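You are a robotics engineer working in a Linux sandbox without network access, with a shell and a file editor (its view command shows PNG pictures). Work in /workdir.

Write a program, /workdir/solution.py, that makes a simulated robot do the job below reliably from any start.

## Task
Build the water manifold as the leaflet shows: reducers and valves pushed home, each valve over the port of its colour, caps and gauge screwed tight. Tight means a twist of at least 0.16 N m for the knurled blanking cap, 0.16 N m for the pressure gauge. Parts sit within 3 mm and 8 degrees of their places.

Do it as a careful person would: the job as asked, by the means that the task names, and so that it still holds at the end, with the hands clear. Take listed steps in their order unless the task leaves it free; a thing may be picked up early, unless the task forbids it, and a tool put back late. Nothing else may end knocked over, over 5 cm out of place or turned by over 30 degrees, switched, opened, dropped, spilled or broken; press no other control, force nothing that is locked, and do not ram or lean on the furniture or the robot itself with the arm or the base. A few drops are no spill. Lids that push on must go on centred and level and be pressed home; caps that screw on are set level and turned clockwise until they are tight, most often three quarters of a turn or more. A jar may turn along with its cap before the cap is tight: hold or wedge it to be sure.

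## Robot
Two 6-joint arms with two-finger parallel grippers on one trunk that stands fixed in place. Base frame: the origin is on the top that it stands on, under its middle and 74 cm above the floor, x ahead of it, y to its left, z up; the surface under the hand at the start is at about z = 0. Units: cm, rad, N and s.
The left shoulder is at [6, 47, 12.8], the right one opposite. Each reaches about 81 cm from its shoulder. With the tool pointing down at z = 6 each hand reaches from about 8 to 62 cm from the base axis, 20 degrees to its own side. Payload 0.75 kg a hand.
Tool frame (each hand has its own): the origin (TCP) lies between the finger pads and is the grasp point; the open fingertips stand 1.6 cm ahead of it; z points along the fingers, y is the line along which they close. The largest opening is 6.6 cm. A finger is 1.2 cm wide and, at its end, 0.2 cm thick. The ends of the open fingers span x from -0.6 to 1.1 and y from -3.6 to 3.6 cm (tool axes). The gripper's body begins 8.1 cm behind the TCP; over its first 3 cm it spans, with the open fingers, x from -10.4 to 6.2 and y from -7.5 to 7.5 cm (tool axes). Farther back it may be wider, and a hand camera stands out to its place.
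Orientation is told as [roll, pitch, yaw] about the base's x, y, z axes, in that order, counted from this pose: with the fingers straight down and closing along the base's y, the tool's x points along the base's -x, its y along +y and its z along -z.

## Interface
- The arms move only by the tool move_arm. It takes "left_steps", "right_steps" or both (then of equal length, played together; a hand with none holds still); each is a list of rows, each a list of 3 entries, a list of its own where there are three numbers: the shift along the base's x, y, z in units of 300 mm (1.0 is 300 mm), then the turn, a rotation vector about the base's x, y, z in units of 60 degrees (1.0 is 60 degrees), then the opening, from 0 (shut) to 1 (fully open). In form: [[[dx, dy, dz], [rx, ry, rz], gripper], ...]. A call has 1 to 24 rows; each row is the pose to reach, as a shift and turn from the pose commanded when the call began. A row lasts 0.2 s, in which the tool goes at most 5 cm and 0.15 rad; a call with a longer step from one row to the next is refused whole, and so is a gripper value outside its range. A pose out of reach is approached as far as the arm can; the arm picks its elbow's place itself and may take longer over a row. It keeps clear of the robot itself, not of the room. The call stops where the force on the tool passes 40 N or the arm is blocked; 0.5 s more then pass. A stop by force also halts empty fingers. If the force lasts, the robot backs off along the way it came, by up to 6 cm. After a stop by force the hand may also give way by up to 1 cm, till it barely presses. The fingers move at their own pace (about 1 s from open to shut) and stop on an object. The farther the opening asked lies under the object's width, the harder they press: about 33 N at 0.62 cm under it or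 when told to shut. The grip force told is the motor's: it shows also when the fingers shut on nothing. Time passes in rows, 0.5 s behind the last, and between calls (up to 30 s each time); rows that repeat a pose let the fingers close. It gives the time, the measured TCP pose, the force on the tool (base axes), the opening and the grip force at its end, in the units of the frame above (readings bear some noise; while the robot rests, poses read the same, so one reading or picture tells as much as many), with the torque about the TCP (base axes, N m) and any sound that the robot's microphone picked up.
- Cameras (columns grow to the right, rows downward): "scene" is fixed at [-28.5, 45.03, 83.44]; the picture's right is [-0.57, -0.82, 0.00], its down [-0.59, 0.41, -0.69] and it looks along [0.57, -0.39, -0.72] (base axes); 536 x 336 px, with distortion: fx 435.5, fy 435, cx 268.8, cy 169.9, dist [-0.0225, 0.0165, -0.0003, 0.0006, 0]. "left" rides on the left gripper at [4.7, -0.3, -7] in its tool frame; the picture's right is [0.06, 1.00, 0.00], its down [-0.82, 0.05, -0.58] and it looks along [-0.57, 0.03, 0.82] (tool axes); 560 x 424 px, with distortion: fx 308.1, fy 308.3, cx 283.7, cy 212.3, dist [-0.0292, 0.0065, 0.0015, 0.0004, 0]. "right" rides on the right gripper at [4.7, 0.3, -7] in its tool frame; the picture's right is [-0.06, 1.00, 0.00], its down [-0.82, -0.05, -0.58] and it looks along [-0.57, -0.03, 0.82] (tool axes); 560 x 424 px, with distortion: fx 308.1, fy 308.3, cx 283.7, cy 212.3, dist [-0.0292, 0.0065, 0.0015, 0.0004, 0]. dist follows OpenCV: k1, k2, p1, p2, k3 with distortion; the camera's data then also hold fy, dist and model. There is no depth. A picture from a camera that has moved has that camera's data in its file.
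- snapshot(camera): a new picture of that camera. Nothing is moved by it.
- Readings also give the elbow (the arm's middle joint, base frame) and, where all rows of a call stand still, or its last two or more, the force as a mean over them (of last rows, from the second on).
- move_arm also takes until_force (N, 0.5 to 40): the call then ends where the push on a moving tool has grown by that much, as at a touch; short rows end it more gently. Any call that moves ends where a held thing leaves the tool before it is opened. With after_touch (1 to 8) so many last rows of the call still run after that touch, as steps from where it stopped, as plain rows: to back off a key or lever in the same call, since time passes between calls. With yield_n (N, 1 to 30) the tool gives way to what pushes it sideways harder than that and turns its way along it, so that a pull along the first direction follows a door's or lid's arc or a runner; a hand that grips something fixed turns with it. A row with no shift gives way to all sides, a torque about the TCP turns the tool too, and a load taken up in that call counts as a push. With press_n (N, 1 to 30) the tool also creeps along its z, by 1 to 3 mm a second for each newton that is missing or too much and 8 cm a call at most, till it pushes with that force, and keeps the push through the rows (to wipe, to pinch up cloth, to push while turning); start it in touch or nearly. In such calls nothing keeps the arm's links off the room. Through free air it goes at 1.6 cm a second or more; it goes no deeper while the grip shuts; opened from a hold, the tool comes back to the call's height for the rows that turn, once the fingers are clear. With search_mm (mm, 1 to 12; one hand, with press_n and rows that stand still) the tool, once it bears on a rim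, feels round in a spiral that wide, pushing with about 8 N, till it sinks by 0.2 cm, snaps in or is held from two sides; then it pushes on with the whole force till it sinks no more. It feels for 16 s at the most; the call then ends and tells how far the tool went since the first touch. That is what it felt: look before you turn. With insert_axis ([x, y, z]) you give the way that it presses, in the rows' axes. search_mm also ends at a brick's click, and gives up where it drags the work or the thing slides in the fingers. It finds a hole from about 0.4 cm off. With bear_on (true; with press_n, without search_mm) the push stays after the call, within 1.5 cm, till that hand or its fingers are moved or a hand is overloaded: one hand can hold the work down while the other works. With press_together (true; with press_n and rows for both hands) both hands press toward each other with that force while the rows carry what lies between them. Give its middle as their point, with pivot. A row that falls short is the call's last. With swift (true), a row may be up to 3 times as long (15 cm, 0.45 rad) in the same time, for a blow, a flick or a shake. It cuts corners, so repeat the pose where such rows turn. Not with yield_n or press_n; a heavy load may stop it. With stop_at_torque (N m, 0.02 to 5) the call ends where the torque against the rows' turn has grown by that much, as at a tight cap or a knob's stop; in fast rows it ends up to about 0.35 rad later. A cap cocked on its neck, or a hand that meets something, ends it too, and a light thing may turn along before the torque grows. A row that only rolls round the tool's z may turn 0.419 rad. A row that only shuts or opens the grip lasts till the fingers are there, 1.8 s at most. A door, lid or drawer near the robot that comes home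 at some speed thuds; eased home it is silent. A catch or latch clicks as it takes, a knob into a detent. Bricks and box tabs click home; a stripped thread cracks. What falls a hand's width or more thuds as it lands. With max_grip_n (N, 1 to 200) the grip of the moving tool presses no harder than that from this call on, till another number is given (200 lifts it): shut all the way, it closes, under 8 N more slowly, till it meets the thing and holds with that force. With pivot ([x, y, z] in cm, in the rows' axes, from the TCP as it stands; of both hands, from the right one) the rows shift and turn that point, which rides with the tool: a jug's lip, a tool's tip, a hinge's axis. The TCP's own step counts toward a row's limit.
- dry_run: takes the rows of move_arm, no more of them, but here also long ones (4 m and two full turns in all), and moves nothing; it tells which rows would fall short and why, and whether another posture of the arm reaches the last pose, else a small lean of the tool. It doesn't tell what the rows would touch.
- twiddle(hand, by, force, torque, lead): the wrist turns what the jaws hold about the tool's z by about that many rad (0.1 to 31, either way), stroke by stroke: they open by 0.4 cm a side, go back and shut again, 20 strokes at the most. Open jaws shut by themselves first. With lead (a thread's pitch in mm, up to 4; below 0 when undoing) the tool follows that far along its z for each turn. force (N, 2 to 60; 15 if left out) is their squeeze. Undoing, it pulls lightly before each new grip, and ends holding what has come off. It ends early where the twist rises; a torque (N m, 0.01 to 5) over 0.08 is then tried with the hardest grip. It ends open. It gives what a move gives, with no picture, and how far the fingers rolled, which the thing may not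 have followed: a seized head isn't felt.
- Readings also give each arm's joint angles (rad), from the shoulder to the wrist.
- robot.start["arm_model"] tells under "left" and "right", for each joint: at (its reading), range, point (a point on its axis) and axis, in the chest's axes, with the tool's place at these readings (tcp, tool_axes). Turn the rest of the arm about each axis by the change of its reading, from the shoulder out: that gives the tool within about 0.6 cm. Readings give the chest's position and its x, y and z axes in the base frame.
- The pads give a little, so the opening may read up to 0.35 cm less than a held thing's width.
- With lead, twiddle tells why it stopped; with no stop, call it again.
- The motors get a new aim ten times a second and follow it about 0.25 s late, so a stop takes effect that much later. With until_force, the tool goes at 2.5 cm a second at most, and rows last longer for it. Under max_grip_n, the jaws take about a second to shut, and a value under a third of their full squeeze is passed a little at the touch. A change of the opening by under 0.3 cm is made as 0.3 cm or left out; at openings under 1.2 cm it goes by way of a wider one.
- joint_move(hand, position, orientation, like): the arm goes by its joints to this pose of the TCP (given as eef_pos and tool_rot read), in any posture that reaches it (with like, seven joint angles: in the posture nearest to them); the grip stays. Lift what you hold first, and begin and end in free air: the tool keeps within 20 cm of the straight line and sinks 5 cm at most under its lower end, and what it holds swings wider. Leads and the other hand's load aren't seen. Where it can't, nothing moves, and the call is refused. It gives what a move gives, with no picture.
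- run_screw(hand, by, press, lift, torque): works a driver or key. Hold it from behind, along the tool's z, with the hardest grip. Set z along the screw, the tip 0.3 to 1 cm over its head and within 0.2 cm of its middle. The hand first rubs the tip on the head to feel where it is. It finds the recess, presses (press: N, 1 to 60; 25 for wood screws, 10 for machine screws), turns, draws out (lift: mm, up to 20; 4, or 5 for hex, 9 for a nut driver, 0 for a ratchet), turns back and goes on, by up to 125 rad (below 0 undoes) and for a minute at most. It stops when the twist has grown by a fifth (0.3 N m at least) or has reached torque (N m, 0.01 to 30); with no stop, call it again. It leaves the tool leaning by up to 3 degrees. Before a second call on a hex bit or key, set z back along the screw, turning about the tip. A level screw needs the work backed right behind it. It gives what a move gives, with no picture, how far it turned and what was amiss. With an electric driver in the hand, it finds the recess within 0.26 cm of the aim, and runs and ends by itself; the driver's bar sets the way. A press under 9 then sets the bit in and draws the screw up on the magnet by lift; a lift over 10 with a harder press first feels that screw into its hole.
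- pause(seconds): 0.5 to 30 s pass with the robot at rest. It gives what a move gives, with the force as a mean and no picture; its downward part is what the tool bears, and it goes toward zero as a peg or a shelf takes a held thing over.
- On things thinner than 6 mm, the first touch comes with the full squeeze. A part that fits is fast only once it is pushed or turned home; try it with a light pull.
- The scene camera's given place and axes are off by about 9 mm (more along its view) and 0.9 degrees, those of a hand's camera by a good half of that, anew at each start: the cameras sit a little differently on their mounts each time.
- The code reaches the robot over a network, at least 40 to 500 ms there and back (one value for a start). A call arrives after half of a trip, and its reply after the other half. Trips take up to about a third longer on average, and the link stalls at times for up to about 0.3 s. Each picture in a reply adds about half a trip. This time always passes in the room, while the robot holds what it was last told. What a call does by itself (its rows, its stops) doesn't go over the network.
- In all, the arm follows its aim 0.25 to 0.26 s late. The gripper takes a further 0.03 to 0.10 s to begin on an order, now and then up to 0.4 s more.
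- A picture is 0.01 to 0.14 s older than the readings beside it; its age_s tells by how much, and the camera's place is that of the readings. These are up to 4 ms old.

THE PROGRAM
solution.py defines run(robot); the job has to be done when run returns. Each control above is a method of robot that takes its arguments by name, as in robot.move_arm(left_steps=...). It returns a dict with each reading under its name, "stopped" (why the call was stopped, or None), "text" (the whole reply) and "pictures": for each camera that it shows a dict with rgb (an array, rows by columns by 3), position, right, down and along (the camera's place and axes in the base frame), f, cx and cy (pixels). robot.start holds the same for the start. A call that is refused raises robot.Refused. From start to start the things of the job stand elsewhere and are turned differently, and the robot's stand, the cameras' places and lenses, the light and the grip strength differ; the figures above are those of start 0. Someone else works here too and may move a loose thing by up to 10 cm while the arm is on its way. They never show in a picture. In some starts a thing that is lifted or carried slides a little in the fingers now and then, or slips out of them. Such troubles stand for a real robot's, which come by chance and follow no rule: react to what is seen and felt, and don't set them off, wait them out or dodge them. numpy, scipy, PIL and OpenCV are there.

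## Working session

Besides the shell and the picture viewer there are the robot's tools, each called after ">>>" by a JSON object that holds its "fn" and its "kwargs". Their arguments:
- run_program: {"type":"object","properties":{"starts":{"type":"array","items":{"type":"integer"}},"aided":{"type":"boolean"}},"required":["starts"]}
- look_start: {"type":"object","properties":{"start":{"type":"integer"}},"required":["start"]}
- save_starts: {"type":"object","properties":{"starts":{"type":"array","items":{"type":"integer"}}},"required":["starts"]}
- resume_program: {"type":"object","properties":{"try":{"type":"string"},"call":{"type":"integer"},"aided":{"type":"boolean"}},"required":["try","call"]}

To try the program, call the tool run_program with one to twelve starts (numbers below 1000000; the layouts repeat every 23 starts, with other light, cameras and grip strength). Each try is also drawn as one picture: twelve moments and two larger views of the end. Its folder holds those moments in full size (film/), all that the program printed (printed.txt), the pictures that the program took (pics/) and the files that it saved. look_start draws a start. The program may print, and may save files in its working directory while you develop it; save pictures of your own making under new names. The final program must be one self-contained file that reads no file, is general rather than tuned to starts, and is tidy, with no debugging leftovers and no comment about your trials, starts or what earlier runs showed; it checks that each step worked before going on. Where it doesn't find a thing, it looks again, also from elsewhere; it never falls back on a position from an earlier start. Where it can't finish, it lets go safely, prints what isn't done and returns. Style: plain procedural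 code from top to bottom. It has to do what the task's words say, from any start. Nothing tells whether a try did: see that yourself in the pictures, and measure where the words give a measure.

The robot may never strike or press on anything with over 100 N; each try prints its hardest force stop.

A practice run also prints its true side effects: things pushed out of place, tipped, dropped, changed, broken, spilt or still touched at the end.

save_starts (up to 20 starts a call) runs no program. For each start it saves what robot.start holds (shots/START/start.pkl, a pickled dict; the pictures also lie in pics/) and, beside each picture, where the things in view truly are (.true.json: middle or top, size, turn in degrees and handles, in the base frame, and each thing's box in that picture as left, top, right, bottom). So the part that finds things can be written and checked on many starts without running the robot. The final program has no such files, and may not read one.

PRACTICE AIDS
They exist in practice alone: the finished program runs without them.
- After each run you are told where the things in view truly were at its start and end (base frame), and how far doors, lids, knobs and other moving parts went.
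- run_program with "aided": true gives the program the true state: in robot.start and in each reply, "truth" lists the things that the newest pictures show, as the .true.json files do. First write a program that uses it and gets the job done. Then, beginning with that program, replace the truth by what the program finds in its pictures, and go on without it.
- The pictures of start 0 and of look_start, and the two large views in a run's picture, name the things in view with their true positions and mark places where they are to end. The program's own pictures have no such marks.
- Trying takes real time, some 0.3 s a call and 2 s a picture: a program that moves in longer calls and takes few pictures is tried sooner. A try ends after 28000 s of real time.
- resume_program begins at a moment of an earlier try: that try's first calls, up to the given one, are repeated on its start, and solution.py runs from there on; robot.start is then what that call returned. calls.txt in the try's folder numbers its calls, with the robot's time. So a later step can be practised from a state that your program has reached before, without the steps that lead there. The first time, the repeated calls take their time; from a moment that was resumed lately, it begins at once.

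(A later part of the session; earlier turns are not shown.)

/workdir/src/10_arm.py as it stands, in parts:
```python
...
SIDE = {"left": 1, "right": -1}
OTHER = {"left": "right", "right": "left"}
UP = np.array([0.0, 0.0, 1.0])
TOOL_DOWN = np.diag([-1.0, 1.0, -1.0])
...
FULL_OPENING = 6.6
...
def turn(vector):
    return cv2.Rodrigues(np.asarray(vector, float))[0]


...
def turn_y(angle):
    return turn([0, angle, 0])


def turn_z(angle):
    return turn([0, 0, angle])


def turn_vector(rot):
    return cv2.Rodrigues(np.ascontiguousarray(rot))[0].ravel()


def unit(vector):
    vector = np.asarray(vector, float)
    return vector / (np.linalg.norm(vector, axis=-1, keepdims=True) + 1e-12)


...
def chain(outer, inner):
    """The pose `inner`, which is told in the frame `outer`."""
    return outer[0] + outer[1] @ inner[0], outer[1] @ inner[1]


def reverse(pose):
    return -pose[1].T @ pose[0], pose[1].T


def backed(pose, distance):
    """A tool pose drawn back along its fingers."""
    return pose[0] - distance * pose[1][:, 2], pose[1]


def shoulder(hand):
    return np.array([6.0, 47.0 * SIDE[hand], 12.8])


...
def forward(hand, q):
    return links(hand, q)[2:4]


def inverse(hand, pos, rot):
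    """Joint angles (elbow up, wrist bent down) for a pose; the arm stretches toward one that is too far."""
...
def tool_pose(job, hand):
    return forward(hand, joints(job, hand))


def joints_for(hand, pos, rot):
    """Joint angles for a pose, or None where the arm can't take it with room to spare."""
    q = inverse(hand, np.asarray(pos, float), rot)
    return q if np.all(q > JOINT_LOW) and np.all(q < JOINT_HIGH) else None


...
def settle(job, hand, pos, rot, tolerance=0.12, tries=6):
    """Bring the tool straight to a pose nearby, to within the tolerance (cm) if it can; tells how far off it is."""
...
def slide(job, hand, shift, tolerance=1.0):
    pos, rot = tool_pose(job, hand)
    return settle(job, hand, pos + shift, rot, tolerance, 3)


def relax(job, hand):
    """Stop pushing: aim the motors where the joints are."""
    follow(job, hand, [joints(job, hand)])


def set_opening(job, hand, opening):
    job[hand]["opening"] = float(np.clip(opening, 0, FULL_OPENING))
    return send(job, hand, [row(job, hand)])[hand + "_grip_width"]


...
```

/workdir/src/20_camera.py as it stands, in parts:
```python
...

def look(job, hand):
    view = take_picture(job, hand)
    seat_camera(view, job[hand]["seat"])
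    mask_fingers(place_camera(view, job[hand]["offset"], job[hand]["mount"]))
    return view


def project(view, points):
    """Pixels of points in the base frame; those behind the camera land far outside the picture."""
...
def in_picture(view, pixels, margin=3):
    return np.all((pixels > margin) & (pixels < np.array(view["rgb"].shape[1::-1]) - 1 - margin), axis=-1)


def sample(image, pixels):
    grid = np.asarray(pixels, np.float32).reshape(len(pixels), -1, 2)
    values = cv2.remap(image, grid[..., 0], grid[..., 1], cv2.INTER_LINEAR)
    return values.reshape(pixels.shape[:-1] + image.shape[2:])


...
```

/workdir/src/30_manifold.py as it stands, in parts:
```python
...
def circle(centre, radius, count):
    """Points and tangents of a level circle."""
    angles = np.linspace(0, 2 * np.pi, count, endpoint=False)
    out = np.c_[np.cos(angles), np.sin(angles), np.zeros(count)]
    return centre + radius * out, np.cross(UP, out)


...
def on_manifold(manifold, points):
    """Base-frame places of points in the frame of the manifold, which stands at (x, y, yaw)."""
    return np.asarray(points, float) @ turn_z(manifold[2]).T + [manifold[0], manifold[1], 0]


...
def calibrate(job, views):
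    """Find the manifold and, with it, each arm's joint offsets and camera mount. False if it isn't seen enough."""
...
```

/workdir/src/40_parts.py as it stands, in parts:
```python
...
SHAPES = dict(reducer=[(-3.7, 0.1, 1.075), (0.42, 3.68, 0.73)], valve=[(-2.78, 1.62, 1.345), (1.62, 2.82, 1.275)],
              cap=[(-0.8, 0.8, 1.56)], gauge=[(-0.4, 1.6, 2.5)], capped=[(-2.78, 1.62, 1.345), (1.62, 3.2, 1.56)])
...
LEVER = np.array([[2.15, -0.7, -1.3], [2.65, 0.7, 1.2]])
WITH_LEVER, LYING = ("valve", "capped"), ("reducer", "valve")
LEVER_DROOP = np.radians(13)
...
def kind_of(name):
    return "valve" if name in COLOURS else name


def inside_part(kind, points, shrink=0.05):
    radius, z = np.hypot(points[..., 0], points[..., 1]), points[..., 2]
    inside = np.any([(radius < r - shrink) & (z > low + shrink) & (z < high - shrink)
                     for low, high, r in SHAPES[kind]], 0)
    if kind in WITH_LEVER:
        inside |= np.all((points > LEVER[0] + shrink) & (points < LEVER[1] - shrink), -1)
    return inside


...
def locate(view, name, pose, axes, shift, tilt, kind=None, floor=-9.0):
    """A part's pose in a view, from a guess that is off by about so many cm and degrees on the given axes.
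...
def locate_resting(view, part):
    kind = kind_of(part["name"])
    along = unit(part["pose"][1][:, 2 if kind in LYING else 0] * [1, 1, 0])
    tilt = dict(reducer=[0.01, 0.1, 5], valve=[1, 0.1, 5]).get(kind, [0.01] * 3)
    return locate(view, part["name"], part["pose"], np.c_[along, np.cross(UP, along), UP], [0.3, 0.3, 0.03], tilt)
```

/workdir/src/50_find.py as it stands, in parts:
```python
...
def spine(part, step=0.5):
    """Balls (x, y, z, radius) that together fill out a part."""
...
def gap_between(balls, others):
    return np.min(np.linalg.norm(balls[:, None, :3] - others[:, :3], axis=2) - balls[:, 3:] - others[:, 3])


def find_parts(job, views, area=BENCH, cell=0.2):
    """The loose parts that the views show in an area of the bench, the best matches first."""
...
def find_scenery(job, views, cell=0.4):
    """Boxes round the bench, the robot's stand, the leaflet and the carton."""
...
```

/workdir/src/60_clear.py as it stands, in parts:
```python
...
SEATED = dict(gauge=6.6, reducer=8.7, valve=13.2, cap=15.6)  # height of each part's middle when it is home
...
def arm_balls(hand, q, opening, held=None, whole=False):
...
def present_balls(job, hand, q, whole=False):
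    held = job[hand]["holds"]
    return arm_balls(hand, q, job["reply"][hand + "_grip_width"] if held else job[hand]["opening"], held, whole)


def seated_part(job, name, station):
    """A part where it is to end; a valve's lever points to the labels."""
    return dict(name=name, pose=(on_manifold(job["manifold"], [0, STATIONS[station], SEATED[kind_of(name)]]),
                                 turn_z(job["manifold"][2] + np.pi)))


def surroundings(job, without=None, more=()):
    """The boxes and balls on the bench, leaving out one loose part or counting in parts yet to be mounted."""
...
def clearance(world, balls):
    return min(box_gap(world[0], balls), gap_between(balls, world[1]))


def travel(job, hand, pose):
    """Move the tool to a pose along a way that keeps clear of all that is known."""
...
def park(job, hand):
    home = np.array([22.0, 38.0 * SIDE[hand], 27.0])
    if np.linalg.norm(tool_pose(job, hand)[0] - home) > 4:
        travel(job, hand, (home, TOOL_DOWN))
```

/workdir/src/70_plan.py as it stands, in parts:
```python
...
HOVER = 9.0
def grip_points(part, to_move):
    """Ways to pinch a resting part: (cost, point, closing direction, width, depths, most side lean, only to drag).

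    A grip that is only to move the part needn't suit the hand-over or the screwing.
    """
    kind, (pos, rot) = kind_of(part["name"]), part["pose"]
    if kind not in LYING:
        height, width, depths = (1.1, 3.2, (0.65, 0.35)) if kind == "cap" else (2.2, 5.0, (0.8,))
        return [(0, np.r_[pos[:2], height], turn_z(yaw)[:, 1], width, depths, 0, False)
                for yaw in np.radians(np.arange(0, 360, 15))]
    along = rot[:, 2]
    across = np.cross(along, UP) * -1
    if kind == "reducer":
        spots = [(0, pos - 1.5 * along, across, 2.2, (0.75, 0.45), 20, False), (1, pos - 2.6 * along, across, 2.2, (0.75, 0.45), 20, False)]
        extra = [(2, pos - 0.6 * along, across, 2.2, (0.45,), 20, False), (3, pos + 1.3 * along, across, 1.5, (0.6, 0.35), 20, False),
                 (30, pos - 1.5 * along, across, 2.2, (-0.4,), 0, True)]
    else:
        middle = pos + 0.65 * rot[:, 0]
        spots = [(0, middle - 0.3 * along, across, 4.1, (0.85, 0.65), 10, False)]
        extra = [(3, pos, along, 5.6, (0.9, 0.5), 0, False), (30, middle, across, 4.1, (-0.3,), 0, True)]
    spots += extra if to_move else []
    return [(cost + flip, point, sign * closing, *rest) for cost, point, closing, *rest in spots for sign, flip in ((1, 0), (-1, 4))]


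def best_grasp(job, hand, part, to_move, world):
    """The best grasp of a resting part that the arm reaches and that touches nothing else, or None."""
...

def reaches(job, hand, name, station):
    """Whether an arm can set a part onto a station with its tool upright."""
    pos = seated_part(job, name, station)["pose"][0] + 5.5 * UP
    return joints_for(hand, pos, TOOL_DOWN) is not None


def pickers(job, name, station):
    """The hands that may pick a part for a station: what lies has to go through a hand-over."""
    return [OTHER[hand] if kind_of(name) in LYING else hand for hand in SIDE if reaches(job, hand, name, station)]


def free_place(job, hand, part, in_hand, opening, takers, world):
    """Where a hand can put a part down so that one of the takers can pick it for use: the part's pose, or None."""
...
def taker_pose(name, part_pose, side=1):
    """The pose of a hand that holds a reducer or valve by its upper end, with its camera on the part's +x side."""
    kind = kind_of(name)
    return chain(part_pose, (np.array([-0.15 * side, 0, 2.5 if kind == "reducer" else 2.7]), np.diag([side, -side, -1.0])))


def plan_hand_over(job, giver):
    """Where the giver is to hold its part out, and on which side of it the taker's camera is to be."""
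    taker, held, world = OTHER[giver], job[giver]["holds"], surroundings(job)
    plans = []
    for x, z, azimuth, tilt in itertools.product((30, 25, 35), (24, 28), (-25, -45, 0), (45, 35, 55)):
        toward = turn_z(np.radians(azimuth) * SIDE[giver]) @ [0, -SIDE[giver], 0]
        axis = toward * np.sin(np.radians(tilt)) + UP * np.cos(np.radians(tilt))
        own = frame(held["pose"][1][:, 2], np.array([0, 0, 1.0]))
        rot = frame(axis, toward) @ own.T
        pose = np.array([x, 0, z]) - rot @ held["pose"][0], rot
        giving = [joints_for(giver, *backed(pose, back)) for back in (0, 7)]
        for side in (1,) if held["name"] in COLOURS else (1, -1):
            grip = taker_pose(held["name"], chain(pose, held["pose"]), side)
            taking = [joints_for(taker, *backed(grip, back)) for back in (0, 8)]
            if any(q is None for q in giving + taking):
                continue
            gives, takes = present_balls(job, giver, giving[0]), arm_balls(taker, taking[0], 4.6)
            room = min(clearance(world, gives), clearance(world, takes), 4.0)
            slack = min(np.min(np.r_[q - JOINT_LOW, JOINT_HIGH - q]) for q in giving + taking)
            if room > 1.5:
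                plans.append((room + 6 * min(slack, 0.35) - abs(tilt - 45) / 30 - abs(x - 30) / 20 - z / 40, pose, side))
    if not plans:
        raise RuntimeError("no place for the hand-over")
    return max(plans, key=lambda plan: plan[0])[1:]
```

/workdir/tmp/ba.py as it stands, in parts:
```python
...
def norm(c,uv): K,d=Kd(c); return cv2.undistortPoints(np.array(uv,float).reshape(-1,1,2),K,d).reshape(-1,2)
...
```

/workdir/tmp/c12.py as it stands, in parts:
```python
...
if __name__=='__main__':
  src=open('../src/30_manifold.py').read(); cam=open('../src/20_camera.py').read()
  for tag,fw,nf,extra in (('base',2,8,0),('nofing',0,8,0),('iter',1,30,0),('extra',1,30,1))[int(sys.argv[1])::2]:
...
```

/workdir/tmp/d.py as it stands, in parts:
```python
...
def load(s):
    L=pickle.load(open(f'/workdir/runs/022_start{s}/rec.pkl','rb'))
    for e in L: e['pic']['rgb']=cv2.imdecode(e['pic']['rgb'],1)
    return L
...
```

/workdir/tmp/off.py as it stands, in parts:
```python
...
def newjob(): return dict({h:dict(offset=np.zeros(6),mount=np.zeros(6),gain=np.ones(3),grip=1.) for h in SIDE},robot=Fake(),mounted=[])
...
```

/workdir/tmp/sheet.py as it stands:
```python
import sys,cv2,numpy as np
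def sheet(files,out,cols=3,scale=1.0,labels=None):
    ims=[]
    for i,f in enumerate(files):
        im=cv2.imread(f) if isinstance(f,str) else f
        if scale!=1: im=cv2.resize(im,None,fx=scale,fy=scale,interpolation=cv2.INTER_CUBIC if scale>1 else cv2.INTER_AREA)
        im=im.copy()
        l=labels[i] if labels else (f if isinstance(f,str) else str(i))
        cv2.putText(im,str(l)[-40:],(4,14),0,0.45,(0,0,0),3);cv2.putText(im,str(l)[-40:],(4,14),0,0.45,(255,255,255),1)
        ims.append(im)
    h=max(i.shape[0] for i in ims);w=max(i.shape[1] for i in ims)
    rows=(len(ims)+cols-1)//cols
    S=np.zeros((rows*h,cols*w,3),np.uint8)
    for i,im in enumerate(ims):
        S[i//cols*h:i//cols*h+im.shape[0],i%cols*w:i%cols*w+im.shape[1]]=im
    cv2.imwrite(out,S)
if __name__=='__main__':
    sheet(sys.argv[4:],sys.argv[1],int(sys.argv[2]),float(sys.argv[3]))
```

```bash
cd /workdir; python - <<'E'
import re
p='src/70_plan.py'; s=open(p).read()
s=s.replace("across = np.cross(along, UP) * -1","across = np.cross(along, UP)")
s=s.replace("""            room = min(clearance(world, gives), clearance(world, takes), 4.0)
""","""            room = min(clearance(world, gives), clearance(world, takes), 4.0)
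            apart = gap_between(arm_balls(giver, giving[0], job["reply"][giver + "_grip_width"]), takes)
""").replace("if room > 1.5:\n                plans","if room > 1.5 and apart > -0.5:\n                plans")
s=s.replace("def reaches(job","""def within_reach(hand, pos, rot):
    \"\"\"A pose, with the tool leant outward as little as is needed for the arm to reach it.\"\"\"
    hinge = np.cross(unit((pos - shoulder(hand)) * [1, 1, 0]), UP)
    leant = [turn(lean * hinge) @ rot for lean in np.radians(np.arange(0, 41, 4))]
    return pos, next((option for option in leant if joints_for(hand, pos + 0.7 * UP, option) is not None), rot)


def reaches(job""")
open(p,'w').write(s)
p='src/20_camera.py'; s=open(p).read()
s=s.replace("def look(job, hand):",'''def mask_balls(view, balls):
    """Leave what these balls cover out of account, like the fingers."""
    depths = (balls[:, :3] - view["eye"]) @ view["axes"][:, 2]
    for pixel, depth, radius in zip(project(view, balls[:, :3]), depths, balls[:, 3]):
        if depth > radius:
            cv2.circle(view["fingers"], np.rint(pixel).astype(int), int(view["lens"][0, 0] * radius / depth + 4), 1, -1)


def look(job, hand):''')
open(p,'w').write(s)
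E
cat > src/75_survey.py <<'E'


# ---------------------------------------------------------------- looking over the bench

# The left hand's lookouts as x, y, z (cm), yaw and lean (degrees); the right hand's are their mirror images.
LOOKOUTS = ((30, 44, 26, -8, 20), (40, 28, 25, -60, 10), (27, 9, 25, -10, 14), (20, 16, 21, -71, 0),
            (25, 18, 30, -116, 16), (22, 9, 28, 160, 20), (19, 26, 28, -175, 15))
LOOKOUT_SHIFTS = ((0, 0, 0), (-3, 4, 4), (4, 6, 2))


def lookouts(hand, shift):
    side = SIDE[hand]
    return [within_reach(hand, np.add((x, y, z), shift) * [1.0, side, 1], turn_z(np.radians(side * yaw))
                         @ turn_y(np.radians(lean)) @ TOOL_DOWN) for x, y, z, yaw, lean in LOOKOUTS]


def manifold_lookouts(job, hand, count=6):
    """Poses from which a hand's camera sees the manifold, in postures as unlike as can be."""
    draws, world, options = np.random.default_rng(0), surroundings(job), []
    for _ in range(600):
        target = on_manifold(job["manifold"], [-1, draws.uniform(-12, 12), 4])
        rot = turn([*draws.uniform(-0.5, 0.5, 2), 0]) @ turn_z(draws.uniform(-np.pi, np.pi)) @ TOOL_DOWN
        pos = target - rot @ (draws.uniform(20, 28) * unit([-0.35, 0, 0.94]) + job[hand]["seat"][:3])
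        q = joints_for(hand, pos, rot)
        if q is not None and q[4] > 0.5 and clearance(world, arm_balls(hand, q, FULL_OPENING)) > 4:
            options.append(q)
    chosen = options[:1]
    while 0 < len(chosen) < count:
        chosen.append(max(options, key=lambda q: min(np.linalg.norm((q - c) * [2, 2, 2, 2, 2, 0.6]) for c in chosen)))
    return [forward(hand, q) for q in sorted(chosen, key=lambda q: q[5])]


def tour(job, hand, poses, camera):
    """Views from those of the poses that an empty hand can take safely."""
    views = []
    set_opening(job, hand, FULL_OPENING)
    for pose in poses:
        q = joints_for(hand, *pose)
        if q is not None and clearance(surroundings(job), present_balls(job, hand, q)) > 1.5:
            travel(job, hand, pose)
            views.append(camera(job, hand))
    park(job, hand)
    return views


def take_stock(job, views):
    job["scenery"], job["parts"] = find_scenery(job, views), []
    for part in find_parts(job, views):
        known = sum(other["name"] == part["name"] for other in job["parts"] + job["mounted"])
        if known < (len(COLOURS) if part["name"] in ALIKE else 1):
            job["parts"].append(part)


def first_survey(job):
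    """Find the manifold, calibrate the arms on it, and find everything else."""
    views = []
    for hand in SIDE:
        park(job, hand)
    for shift in LOOKOUT_SHIFTS:
        views += [view for hand in SIDE for view in tour(job, hand, lookouts(hand, shift), take_picture)]
        if calibrate(job, views) > 0.6:
            break
    else:
        raise RuntimeError("the manifold isn't found")
    take_stock(job, views)
    close = [view for hand in SIDE for view in tour(job, hand, manifold_lookouts(job, hand), take_picture)]
    calibrate(job, views + close)
    take_stock(job, views)


def search(job, name):
    """Look over the whole bench again, from other places each time, till a part of this name is seen."""
    views = []
    for shift in LOOKOUT_SHIFTS:
        views += [view for hand in SIDE for view in tour(job, hand, lookouts(hand, shift), look)]
        take_stock(job, views)
        if any(part["name"] == name for part in job["parts"]):
            return
    raise RuntimeError(f"no loose {label(name)} is to be seen")


def update_parts(job, view, centre, reach=14):
    """Bring the list of loose parts up to date with what a close view shows round a place."""
    def plain(part):
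        pixels = project(view, spine(part)[:, :3])
        return np.mean(in_picture(view, pixels, 8) & (sample(view["fingers"], pixels) == 0)) > 0.9

    def gone(part):
        wood = view["masks"]["wood"].astype(np.uint8) * (view["fingers"] == 0)
        return sample(wood, project(view, spine(part)[:, :3])).mean() > 0.6

    def replaced(old):
        return any(gap_between(spine(old), spine(new)) < -0.7 or old["name"] == new["name"] not in ALIKE for new in found)

    area = (centre[0] - reach, centre[0] + reach, centre[1] - reach, centre[1] + reach)
    found = [part for part in find_parts(job, [view], area) if part["score"] > 0.65 and plain(part)]
    job["parts"] = found + [part for part in job["parts"] if not gone(part) and not replaced(part)]
E
cat > src/80_handle.py <<'E'


# ---------------------------------------------------------------- picking, moving and handing over

SURE = 0.4


def grip(job, hand, width):
    """Shut the fingers; tells whether they met a thing of about this width."""
    return abs(set_opening(job, hand, 0) - (width - 0.12)) < 0.4


def look_at_held(job, hand):
    """Measure how the held part sits in the fingers now; returns the view, with that part masked."""
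    held = job[hand]["holds"]
    if job["reply"][hand + "_grip_width"] < 0.8:
        raise RuntimeError(f"the {label(held['name'])} slipped out of the {hand} hand")
    view = look(job, hand)
    for scale in (1, 2.5):
        pose, sureness = locate(view, held["name"], chain(view["tool"], held["pose"]), view["tool"][1],
                                scale * np.array([0.3, 0.08, 0.3]), scale * np.array([1.5, 6, 2]))
        if sureness > SURE:
            held["pose"] = chain(reverse(view["tool"]), pose)
            mask_balls(view, spine(dict(held, pose=pose)))
            return view
    raise RuntimeError(f"the {label(held['name'])} isn't seen in the {hand} hand")


def withdraw(job, hand, opening, distance):
    """Let go, and draw the hand back along its fingers."""
    relax(job, hand)
    set_opening(job, hand, opening)
    job[hand]["holds"] = None
    slide(job, hand, -distance * tool_pose(job, hand)[1][:, 2], 1.5)


def choose_grasp(job, parts, hands, to_move):
    """The best of all grasps of these parts with these hands, as (hand, part), or None."""
    options = [(best_grasp(job, hand, part, to_move, surroundings(job, part)), hand, part) for part in parts for hand in hands]
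    options = [option for option in options if option[0]]
    return min(options, key=lambda option: option[0]["cost"])[1:] if options else None


def find_again(job, hand, part):
    """Look for a loose part where it was seen last; returns it as it lies now, or None."""
    view = look(job, hand)
    update_parts(job, view, part["pose"][0])
    near = [other for other in job["parts"]
            if other["name"] == part["name"] and np.linalg.norm(other["pose"][0] - part["pose"][0]) < 3]
    if not near:
        return None
    pose, sureness = locate_resting(view, near[0])
    if sureness < SURE:
        job["parts"] = [other for other in job["parts"] if other is not near[0]]
        return None
    near[0]["pose"] = pose
    return near[0]


def pick(job, hand, part, to_move):
    """Take a loose part off the bench; False where it has been moved, or could only be dragged into the open."""
    park(job, OTHER[hand])
    grasp = best_grasp(job, hand, part, to_move, surroundings(job, part))
    for _ in range(3):
        hover = backed(grasp["pose"], HOVER)
        set_opening(job, hand, grasp["opening"])
        travel(job, hand, hover)
        part = find_again(job, hand, part)
        grasp = part and best_grasp(job, hand, part, to_move, surroundings(job, part))
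        if not grasp:
            return False
        if np.linalg.norm(turn_vector(hover[1].T @ grasp["pose"][1])) < 0.2:
            break
    set_opening(job, hand, grasp["opening"])
    settle(job, hand, *backed(grasp["pose"], HOVER), 1.0)
    settle(job, hand, *backed(grasp["pose"], 2.6), 0.3)
    seen, sureness = locate_resting(look(job, hand), part)
    moved = seen[0] - part["pose"][0]
    there = sureness > SURE and np.linalg.norm(moved) < 0.7
    if not (there and settle(job, hand, grasp["pose"][0] + moved, grasp["pose"][1]) < 0.4 and grip(job, hand, grasp["width"])):
        withdraw(job, hand, grasp["opening"], HOVER)
        return False
    if grasp["drag"]:
        away = (part["pose"][0] - on_manifold(job["manifold"], [0, 0, 0])) * [1, 0, 0]
        slide(job, hand, 3 * unit(away), 0.4)
        withdraw(job, hand, grasp["opening"], HOVER)
        find_again(job, hand, dict(part, pose=(part["pose"][0] + 3 * unit(away), part["pose"][1])))
        return False
    job["parts"] = [other for other in job["parts"] if other is not part]
    job[hand]["holds"] = dict(name=part["name"], pose=grasp["in_hand"], lay=part["pose"], opening=grasp["opening"])
    slide(job, hand, 3 * UP)
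    slide(job, hand, -5 * grasp["pose"][1][:, 2], 1.5)
    look_at_held(job, hand)
    return True


def put_down(job, hand, takers):
    """Lay the held part on a free spot from which one of the takers can pick it for use."""
    held = job[hand]["holds"]
    for _ in range(3):
        world = surroundings(job, more=[seated_part(job, name, station) for name, station in STEPS])
        pose = free_place(job, hand, dict(held, pose=held["lay"]), held["pose"], held["opening"], takers, world)
        if pose is None:
            break
        travel(job, hand, backed(chain(pose, reverse(held["pose"])), HOVER))
        update_parts(job, look_at_held(job, hand), pose[0])
        placed = dict(name=held["name"], pose=pose)
        if gap_between(spine(placed), surroundings(job)[1]) > 1.2:
            tool = chain(pose, reverse(held["pose"]))
            settle(job, hand, *backed(tool, 2), 0.5)
            settle(job, hand, *tool, 0.2, 3)
            withdraw(job, hand, held["opening"], HOVER)
            job["parts"].append(placed)
            return
    raise RuntimeError(f"no free spot for the {label(held['name'])}")


def relocate(job, parts, takers):
    """Move one of these parts to where one of the takers can pick it for use."""
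    choice = choose_grasp(job, parts, SIDE, True)
    if choice is None:
        raise RuntimeError(f"the {label(parts[0]['name'])} can't be gripped where it lies")
    if pick(job, *choice, True):
        put_down(job, choice[0], takers)


def clear_the_way(job):
    """Move the parts that the hands could no longer get at once the manifold is built up."""
    stacks = [seated_part(job, name, station) for name, station in STEPS]

    def hemmed_in(part):
        grasps = [best_grasp(job, hand, part, False, surroundings(job, part, stacks)) for hand in SIDE]
        return part["name"] != "gauge" and not any(grasp and grasp["cost"] < 16 for grasp in grasps)

    for _ in range(8):
        parts = [part for part in job["parts"] if hemmed_in(part)]
        choice = choose_grasp(job, parts, SIDE, True)
        if choice is None:
            return
        name = choice[1]["name"]
        relocate(job, [choice[1]], pickers(job, name, name) if name in COLOURS else list(SIDE))


def hand_over(job, giver):
    """Pass a reducer or valve to the other hand, which takes it end on by its upper end."""
    taker, held = OTHER[giver], job[giver]["holds"]
    name = held["name"]
    width = 2 * SHAPES[kind_of(name)][-1][2]
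    pose, side = plan_hand_over(job, giver)
    travel(job, giver, pose)
    look_at_held(job, giver)
    part = chain(tool_pose(job, giver), held["pose"])
    set_opening(job, taker, width + 2.1)
    travel(job, taker, backed(taker_pose(name, part, side), 7))
    for back, spread in ((3.4, 0.4), (0, 0.2)):
        part, sureness = locate(look(job, taker), name, part, part[1], [spread] * 3, [2, 2, 3])
        if sureness < SURE:
            raise RuntimeError(f"the {taker} hand doesn't see the {label(name)} that is held out to it")
        settle(job, taker, *backed(taker_pose(name, part, side), back), 0.15 + 0.04 * back)
    if not grip(job, taker, width):
        withdraw(job, taker, width + 2.1, 7)
        raise RuntimeError(f"the {taker} hand missed the {label(name)}")
    job[taker]["holds"] = dict(name=name, pose=chain(reverse(taker_pose(name, part, side)), part), opening=width + 2.1)
    withdraw(job, giver, job["reply"][giver + "_grip_width"] + 1.8, 7)
    park(job, giver)


def fetch(job, name, station):
    """Get a part upright into a hand that reaches the station; returns that hand."""
    hands = pickers(job, name, station)
    for _ in range(8):
        parts = [part for part in job["parts"] if part["name"] == name]
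        choice = choose_grasp(job, parts, hands, False)
        if not parts:
            search(job, name)
        elif choice is None:
            relocate(job, parts, hands)
        elif pick(job, *choice, False):
            if kind_of(name) not in LYING:
                return choice[0]
            hand_over(job, choice[0])
            return OTHER[choice[0]]
    raise RuntimeError(f"the {label(name)} couldn't be picked up")
E
python - <<'E'
p='/workdir/src/40_parts.py'; s=open(p).read()
s=s.replace('''WITH_LEVER, LYING = ("valve", "capped"), ("reducer", "valve")''','''WITH_LEVER, LYING, ALIKE = ("valve", "capped"), ("reducer", "valve"), ("reducer", "cap")''')
s=s.replace('''def inside_part(''','''def label(name):
    return name + " valve" if name in COLOURS else name


def inside_part(''')
open(p,'w').write(s)
p='/workdir/src/60_clear.py'; s=open(p).read()
s=s.replace('''is home
''','''is home
STEPS = [("gauge", "stud")] + [(name or colour, colour) for name in ("reducer", None, "cap") for colour in COLOURS]
''')
s=s.replace('''    return dict(name=name, pose=(on_manifold(job["manifold"], [0, STATIONS[station], SEATED[kind_of(name)]]),
                                 turn_z(job["manifold"][2] + np.pi)))''','''    pos = on_manifold(job["manifold"], [0, STATIONS[station], SEATED[kind_of(name)]])
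    return dict(name=name, station=station, pose=(pos, turn_z(job["manifold"][2] + np.pi)))''')
open(p,'w').write(s)
E
cat > tmp/p1.py <<'E'
from off import *
W=pickle.load(open('worlds23.pkl','rb'))
def mk(s):
    job=newjob(); job.update(W[s]); job['parts']=list(job['parts']); job['reply']={}
    for h in SIDE:
        job[h].update(opening=6.6,holds=None,seat=np.array([4.7,0,-7,0,0,0])); setq(job,h,inverse(h,np.array([22.,38*SIDE[h],27]),TOOL_DOWN)); job['reply'][h+'_grip_width']=6.6
    return job
def setq(job,h,q): job['reply'][h+'_joint angles']=np.insert(q,2,0)
if __name__=='__main__':
  for s in map(int,sys.argv[1:]):
    job=mk(s); t0=time.time(); stacks=[seated_part(job,n,st) for n,st in STEPS]
    print(s,job['manifold'].round(1),[''.join(h[0] for h in SIDE if reaches(job,h,n,st)) for n,st in STEPS])
    o=[]
    for p in job['parts']:
        c=[best_grasp(job,h,p,False,surroundings(job,p,stacks if p['name']!='gauge' else ())) for h in SIDE]
        t='%s(%d,%d) '%(p['name'][:3],*p['pose'][0][:2])+'/'.join('%.0f'%g['cost'] if g else '-' for g in c)
        if not any(g and g['cost']<16 for g in c):
            c=[best_grasp(job,h,p,True,surroundings(job,p)) for h in SIDE]; t+=' MOVE '+'/'.join('%.0f'%g['cost'] if g else '-' for g in c)
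        o.append(t)
    print('   ',', '.join(o),'%.0fs'%(time.time()-t0))
E
cd tmp; (python p1.py $(seq 0 11) > o0.txt & python p1.py $(seq 12 22) > o1.txt; wait); cat o0.txt o1.txt
```

```text
0 [27.5 -1.8  0. ] ['r', 'l', 'l', 'lr', 'r', 'l', 'l', 'lr', 'r', 'l', 'l', 'r', 'r']
    red(10,10) 3/6, blu(38,0) 2/4, cap(21,-1) -/- MOVE 1/1, red(32,27) 1/-, gre(1,-22) -/1, cap(21,30) 1/-, red(49,10) 2/-, yel(48,-2) 8/4, cap(41,-6) -/1, red(44,27) 1/-, red(38,-46) -/1, cap(48,-13) -/1, gau(14,-10) -/0 7s
1 [28.1 -1.4 -0. ] ['r', 'l', 'l', 'lr', 'r', 'l', 'l', 'lr', 'r', 'l', 'l', 'r', 'r']
    red(41,-35) -/1, gre(43,-24) -/2, gau(35,18) 0/-, cap(33,43) 1/-, yel(19,-5) -/- MOVE 5/5, blu(42,-9) 12/2, cap(33,27) 1/-, red(45,14) 1/-, red(35,34) 1/-, cap(18,-46) -/1, red(7,31) 1/-, red(4,20) 5/-, cap(41,3) 1/- 6s
2 [27.2  0.8  0. ] ['r', 'l', 'l', 'lr', 'r', 'l', 'l', 'lr', 'r', 'l', 'l', 'lr', 'r']
    red(10,14) 1/3, blu(38,1) 2/4, cap(27,38) 1/-, red(20,30) 1/-, gre(36,-27) -/1, cap(38,19) 1/-, red(38,27) 1/-, yel(15,3) 4/4, cap(30,-42) -/1, red(45,36) 1/-, red(46,-15) -/1, cap(25,-30) -/1, gau(8,-11) -/0 4s
3 [28.8 -0.8  0. ] ['r', 'l', 'l', 'lr', 'r', 'l', 'l', 'lr', 'r', 'l', 'l', 'lr', 'r']
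    red(6,-27) -/2, yel(49,-40) -/2, gre(20,3) -/- MOVE 5/4, gau(59,-28) -/1, red(17,-7) 4/3, red(32,23) 1/-, red(35,13) -/- MOVE 11/39, red(40,-4) 3/1, cap(33,32) 1/-, cap(22,-31) -/1, blu(50,-2) -/4, cap(31,-34) -/1, cap(45,5) 3/- 11s
4 [28.   7.5  0. ] ['r', 'l', 'l', 'l', 'lr', 'l', 'l', 'l', 'lr', 'l', 'l', 'l', 'lr']
    red(44,37) 1/-, blu(35,8) 7/-, cap(28,39) 1/-, red(19,30) 1/-, gre(44,4) 4/-, cap(42,22) 1/-, red(48,49) 1/-, yel(36,-22) -/1, red(9,27) 1/-, red(15,4) 2/1, cap(40,-12) -/1, gau(20,-12) -/0 5s
5 [28.4  8.7 -0. ] ['lr', 'l', 'l', 'l', 'lr', 'l', 'l', 'l', 'lr', 'l', 'l', 'l', 'l']
    yel(33,-19) -/1, gre(17,-28) -/1, blu(47,-8) -/2, red(12,1) 1/1, red(35,43) 1/-, cap(40,-30) -/1, gau(11,-12) -/0, red(5,20) 1/-, cap(39,25) 1/-, cap(35,35) 1/-, red(56,37) 7/-, cap(38,11) 1/-, red(47,3) 7/7 7s
6 [25.  -2.5  0. ] ['r', 'l', 'lr', 'lr', 'r', 'l', 'l', 'lr', 'r', 'l', 'l', 'lr', 'r']
    red(27,27) 1/-, cap(23,35) 1/-, red(18,14) -/- MOVE 6/13, gre(43,2) 8/-, cap(43,23) 1/-, red(17,8) -/- MOVE 2/3, yel(36,-27) -/1, cap(34,-2) -/1, red(45,18) 1/-, red(12,-29) -/1, cap(57,-30) -/1, gau(39,12) 0/- 12s
7 [28.  -2.2  0. ] ['r', 'l', 'lr', 'lr', 'r', 'l', 'l', 'lr', 'r', 'l', 'l', 'r', 'r']
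    red(31,42) 1/-, blu(47,-15) -/2, cap(12,23) 1/-, red(46,23) 1/-, gre(17,-21) -/4, cap(33,26) 1/-, red(12,0) 1/5, yel(42,-37) -/1, cap(30,-27) -/1, red(10,9) 1/3, red(7,-22) -/1, cap(23,-30) -/1, gau(42,2) -/- MOVE 1/1 5s
8 [30.2 12.8  0. ] ['lr', 'l', 'l', 'l', 'l', 'l', 'l', 'l', 'l', 'l', 'l', 'l', 'l']
    red(6,11) 1/7, blu(40,1) 6/6, cap(35,41) 1/-, red(42,39) 1/-, gre(11,-6) 1/1, cap(30,35) 1/-, red(39,48) 3/-, yel(38,-11) -/2, cap(20,-15) -/1, red(39,19) 5/-, red(17,3) 2/2, cap(21,-35) -/1, gau(46,-7) -/1 5s
9 [26.8 -1.8  0. ] ['r', 'l', 'lr', 'lr', 'r', 'l', 'l', 'lr', 'r', 'l', 'l', 'lr', 'r']
    red(15,10) 5/11, blu(45,-23) -/1, cap(26,42) 1/-, red(7,22) 5/13, gre(45,-7) 8/2, cap(39,6) 1/-, red(40,21) 1/-, yel(49,-16) -/2, cap(25,-27) -/1, red(46,31) 1/-, red(36,-8) -/1, cap(10,-24) -/1, gau(5,-12) -/0 6s
10 [25.  2.  0.] ['r', 'l', 'l', 'lr', 'lr', 'l', 'l', 'lr', 'r', 'l', 'l', 'lr', 'r']
    red(30,48) 1/-, blu(45,-3) 12/4, cap(43,27) 1/-, red(25,30) 3/-, gre(16,-17) -/- MOVE -/4, cap(35,20) 1/-, red(10,32) 3/-, yel(27,-24) -/2, cap(35,-13) -/1, red(32,31) 5/-, red(2,-17) 8/2, cap(36,-24) -/1, gau(30,-3) 2/2 7s
11 [22.6 -5.7 -0. ] ['r', 'l', 'lr', 'lr', 'r', 'l', 'lr', 'r', 'r', 'l', 'lr', 'r', 'r']
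    gre(7,-10) 6/2, yel(37,-44) -/2, blu(31,-23) -/1, red(2,-21) -/1, gau(10,-1) 0/0, cap(21,22) 1/-, red(35,-3) 3/1, red(34,20) 1/-, cap(20,-30) -/1, red(28,23) 1/-, cap(28,-36) -/1, cap(10,6) 1/1, red(3,13) 1/5 7s
12 [28.   3.2  0. ] ['r', 'l', 'l', 'lr', 'lr', 'l', 'l', 'l', 'r', 'l', 'l', 'l', 'r']
    red(43,31) 1/-, blu(39,0) 4/4, cap(44,16) 1/-, red(50,23) 1/-, gre(48,-25) -/2, cap(6,30) 1/-, red(28,31) 1/-, yel(29,-23) -/1, cap(49,-36) -/1, red(15,24) 3/-, red(38,-10) 8/2, cap(21,-22) -/1, gau(39,-23) -/0 5s
13 [27.5  9.5  0. ] ['lr', 'l', 'l', 'l', 'lr', 'l', 'l', 'l', 'lr', 'l', 'l', 'l', 'l']
    red(34,52) 1/-, blu(44,-10) 13/2, cap(46,42) 1/-, red(5,31) 1/-, gre(13,-6) 2/1, cap(45,35) 1/-, red(8,14) 1/3, yel(41,1) 4/4, cap(37,19) 1/-, red(43,52) 1/-, red(50,-21) -/5, cap(35,-19) -/1, gau(5,-16) -/0 5s
14 [29.  10.5  0. ] ['lr', 'l', 'l', 'l', 'lr', 'l', 'l', 'l', 'l', 'l', 'l', 'l', 'l']
    red(38,9) 5/-, blu(19,8) 8/7, cap(5,20) 1/-, red(48,30) 1/-, gre(14,0) 4/4, cap(12,19) 1/-, red(35,34) 1/-, yel(36,-26) -/2, cap(36,0) 2/2, red(22,36) 5/-, red(20,-13) 8/2, cap(13,-15) -/1, gau(40,-14) -/0 8s
15 [17.5  9.4  0. ] ['lr', 'l', 'l', 'l', 'lr', 'l', 'l', 'l', 'lr', 'l', 'l', 'l', 'lr']
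    blu(14,-16) -/1, gre(5,-23) -/1, red(26,-15) 8/2, gau(35,26) 0/-, red(12,34) 7/-, red(27,3) 1/1, red(8,25) 1/-, yel(35,7) 5/-, red(5,13) 5/-, cap(21,37) 1/-, cap(28,26) 1/-, cap(28,-4) 1/1, cap(37,0) 2/1 10s
16 [19.2  3.2  0. ] ['r', 'l', 'l', 'lr', 'lr', 'l', 'l', 'lr', 'lr', 'l', 'l', 'lr', 'lr']
    red(21,26) 6/-, blu(36,-8) 4/2, cap(34,30) 1/-, red(33,44) 5/-, gre(43,-22) -/2, cap(36,18) 1/-, red(14,6) -/- MOVE -/-, yel(22,-25) -/1, cap(17,-32) -/1, red(28,38) 1/-, red(-2,-11) -/4, cap(12,-9) 3/1, gau(36,0) 0/0 12s
17 [24.2  4.   0. ] ['r', 'l', 'l', 'lr', 'lr', 'l', 'l', 'lr', 'lr', 'l', 'l', 'l', 'r']
    red(27,35) 1/-, blu(9,-13) -/1, cap(16,35) 1/-, red(41,41) 1/-, gre(33,-17) -/2, cap(42,18) 1/-, red(22,42) 1/-, yel(15,0) -/- MOVE 4/3, cap(33,1) 1/1, red(40,12) 1/-, red(9,-32) -/5, cap(40,-9) -/1, gau(30,-5) -/1 7s
18 [28.4  8.7 -0. ] ['lr', 'l', 'l', 'l', 'lr', 'l', 'l', 'l', 'lr', 'l', 'l', 'l', 'l']
    red(20,-28) -/1, blu(11,-17) 8/2, gre(11,-7) 2/5, red(13,23) 1/-, cap(39,29) 1/-, gau(41,-33) -/0, red(41,10) 1/-, cap(32,-21) -/1, red(39,18) 8/-, cap(19,6) 1/1, cap(20,-4) 1/1, red(38,23) 2/-, yel(45,-19) -/2 8s
19 [30.8  0.8  0. ] ['r', 'l', 'l', 'lr', 'r', 'l', 'l', 'lr', 'r', 'l', 'l', 'l', 'r']
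    red(43,7) 2/-, blu(37,-47) -/2, cap(16,14) 1/-, red(20,3) 5/5, gre(15,-27) -/4, cap(45,17) 1/-, red(18,-7) 2/1, yel(43,-8) -/1, cap(42,-38) -/1, red(11,0) 1/1, red(43,-18) -/2, cap(12,-10) -/1, gau(34,-14) -/- MOVE -/- 8s
20 [26.  -0.2  0. ] ['r', 'l', 'l', 'lr', 'r', 'l', 'l', 'lr', 'r', 'l', 'l', 'lr', 'r']
    red(35,8) 1/-, blu(44,-9) -/2, cap(38,26) 1/-, red(23,36) 1/-, gre(19,-9) -/- MOVE 34/34, cap(10,4) 1/1, red(11,31) 5/-, cap(48,4) -/- MOVE 2/5, red(49,32) 1/-, red(48,-33) -/4, cap(31,-38) -/1, gau(38,-17) -/0 9s
21 [28.3 -0.7  0. ] ['r', 'l', 'l', 'lr', 'r', 'l', 'l', 'lr', 'r', 'l', 'l', 'lr', 'r']
    yel(42,-26) -/1, red(49,-29) -/1, blu(40,5) 1/-, gre(41,-3) -/2, gau(9,-16) -/0, red(29,27) 1/-, cap(16,-32) -/1, cap(41,34) 1/-, cap(19,-17) -/1, red(40,39) 1/-, red(49,25) 1/-, red(51,15) 6/-, cap(39,17) 1/- 5s
22 [27.  -6.5  0. ] ['r', 'l', 'lr', 'r', 'r', 'l', 'lr', 'r', 'r', 'l', 'lr', 'r', 'r']
    red(34,31) 1/-, blu(14,-7) 2/2, cap(12,0) 1/1, red(19,33) 5/-, gre(9,-29) -/1, cap(5,12) 1/-, red(13,7) 1/2, yel(32,-47) -/1, cap(43,-5) -/1, red(32,2) -/- MOVE 14/-, red(7,-12) 4/2, gau(38,12) 0/- 13s
```

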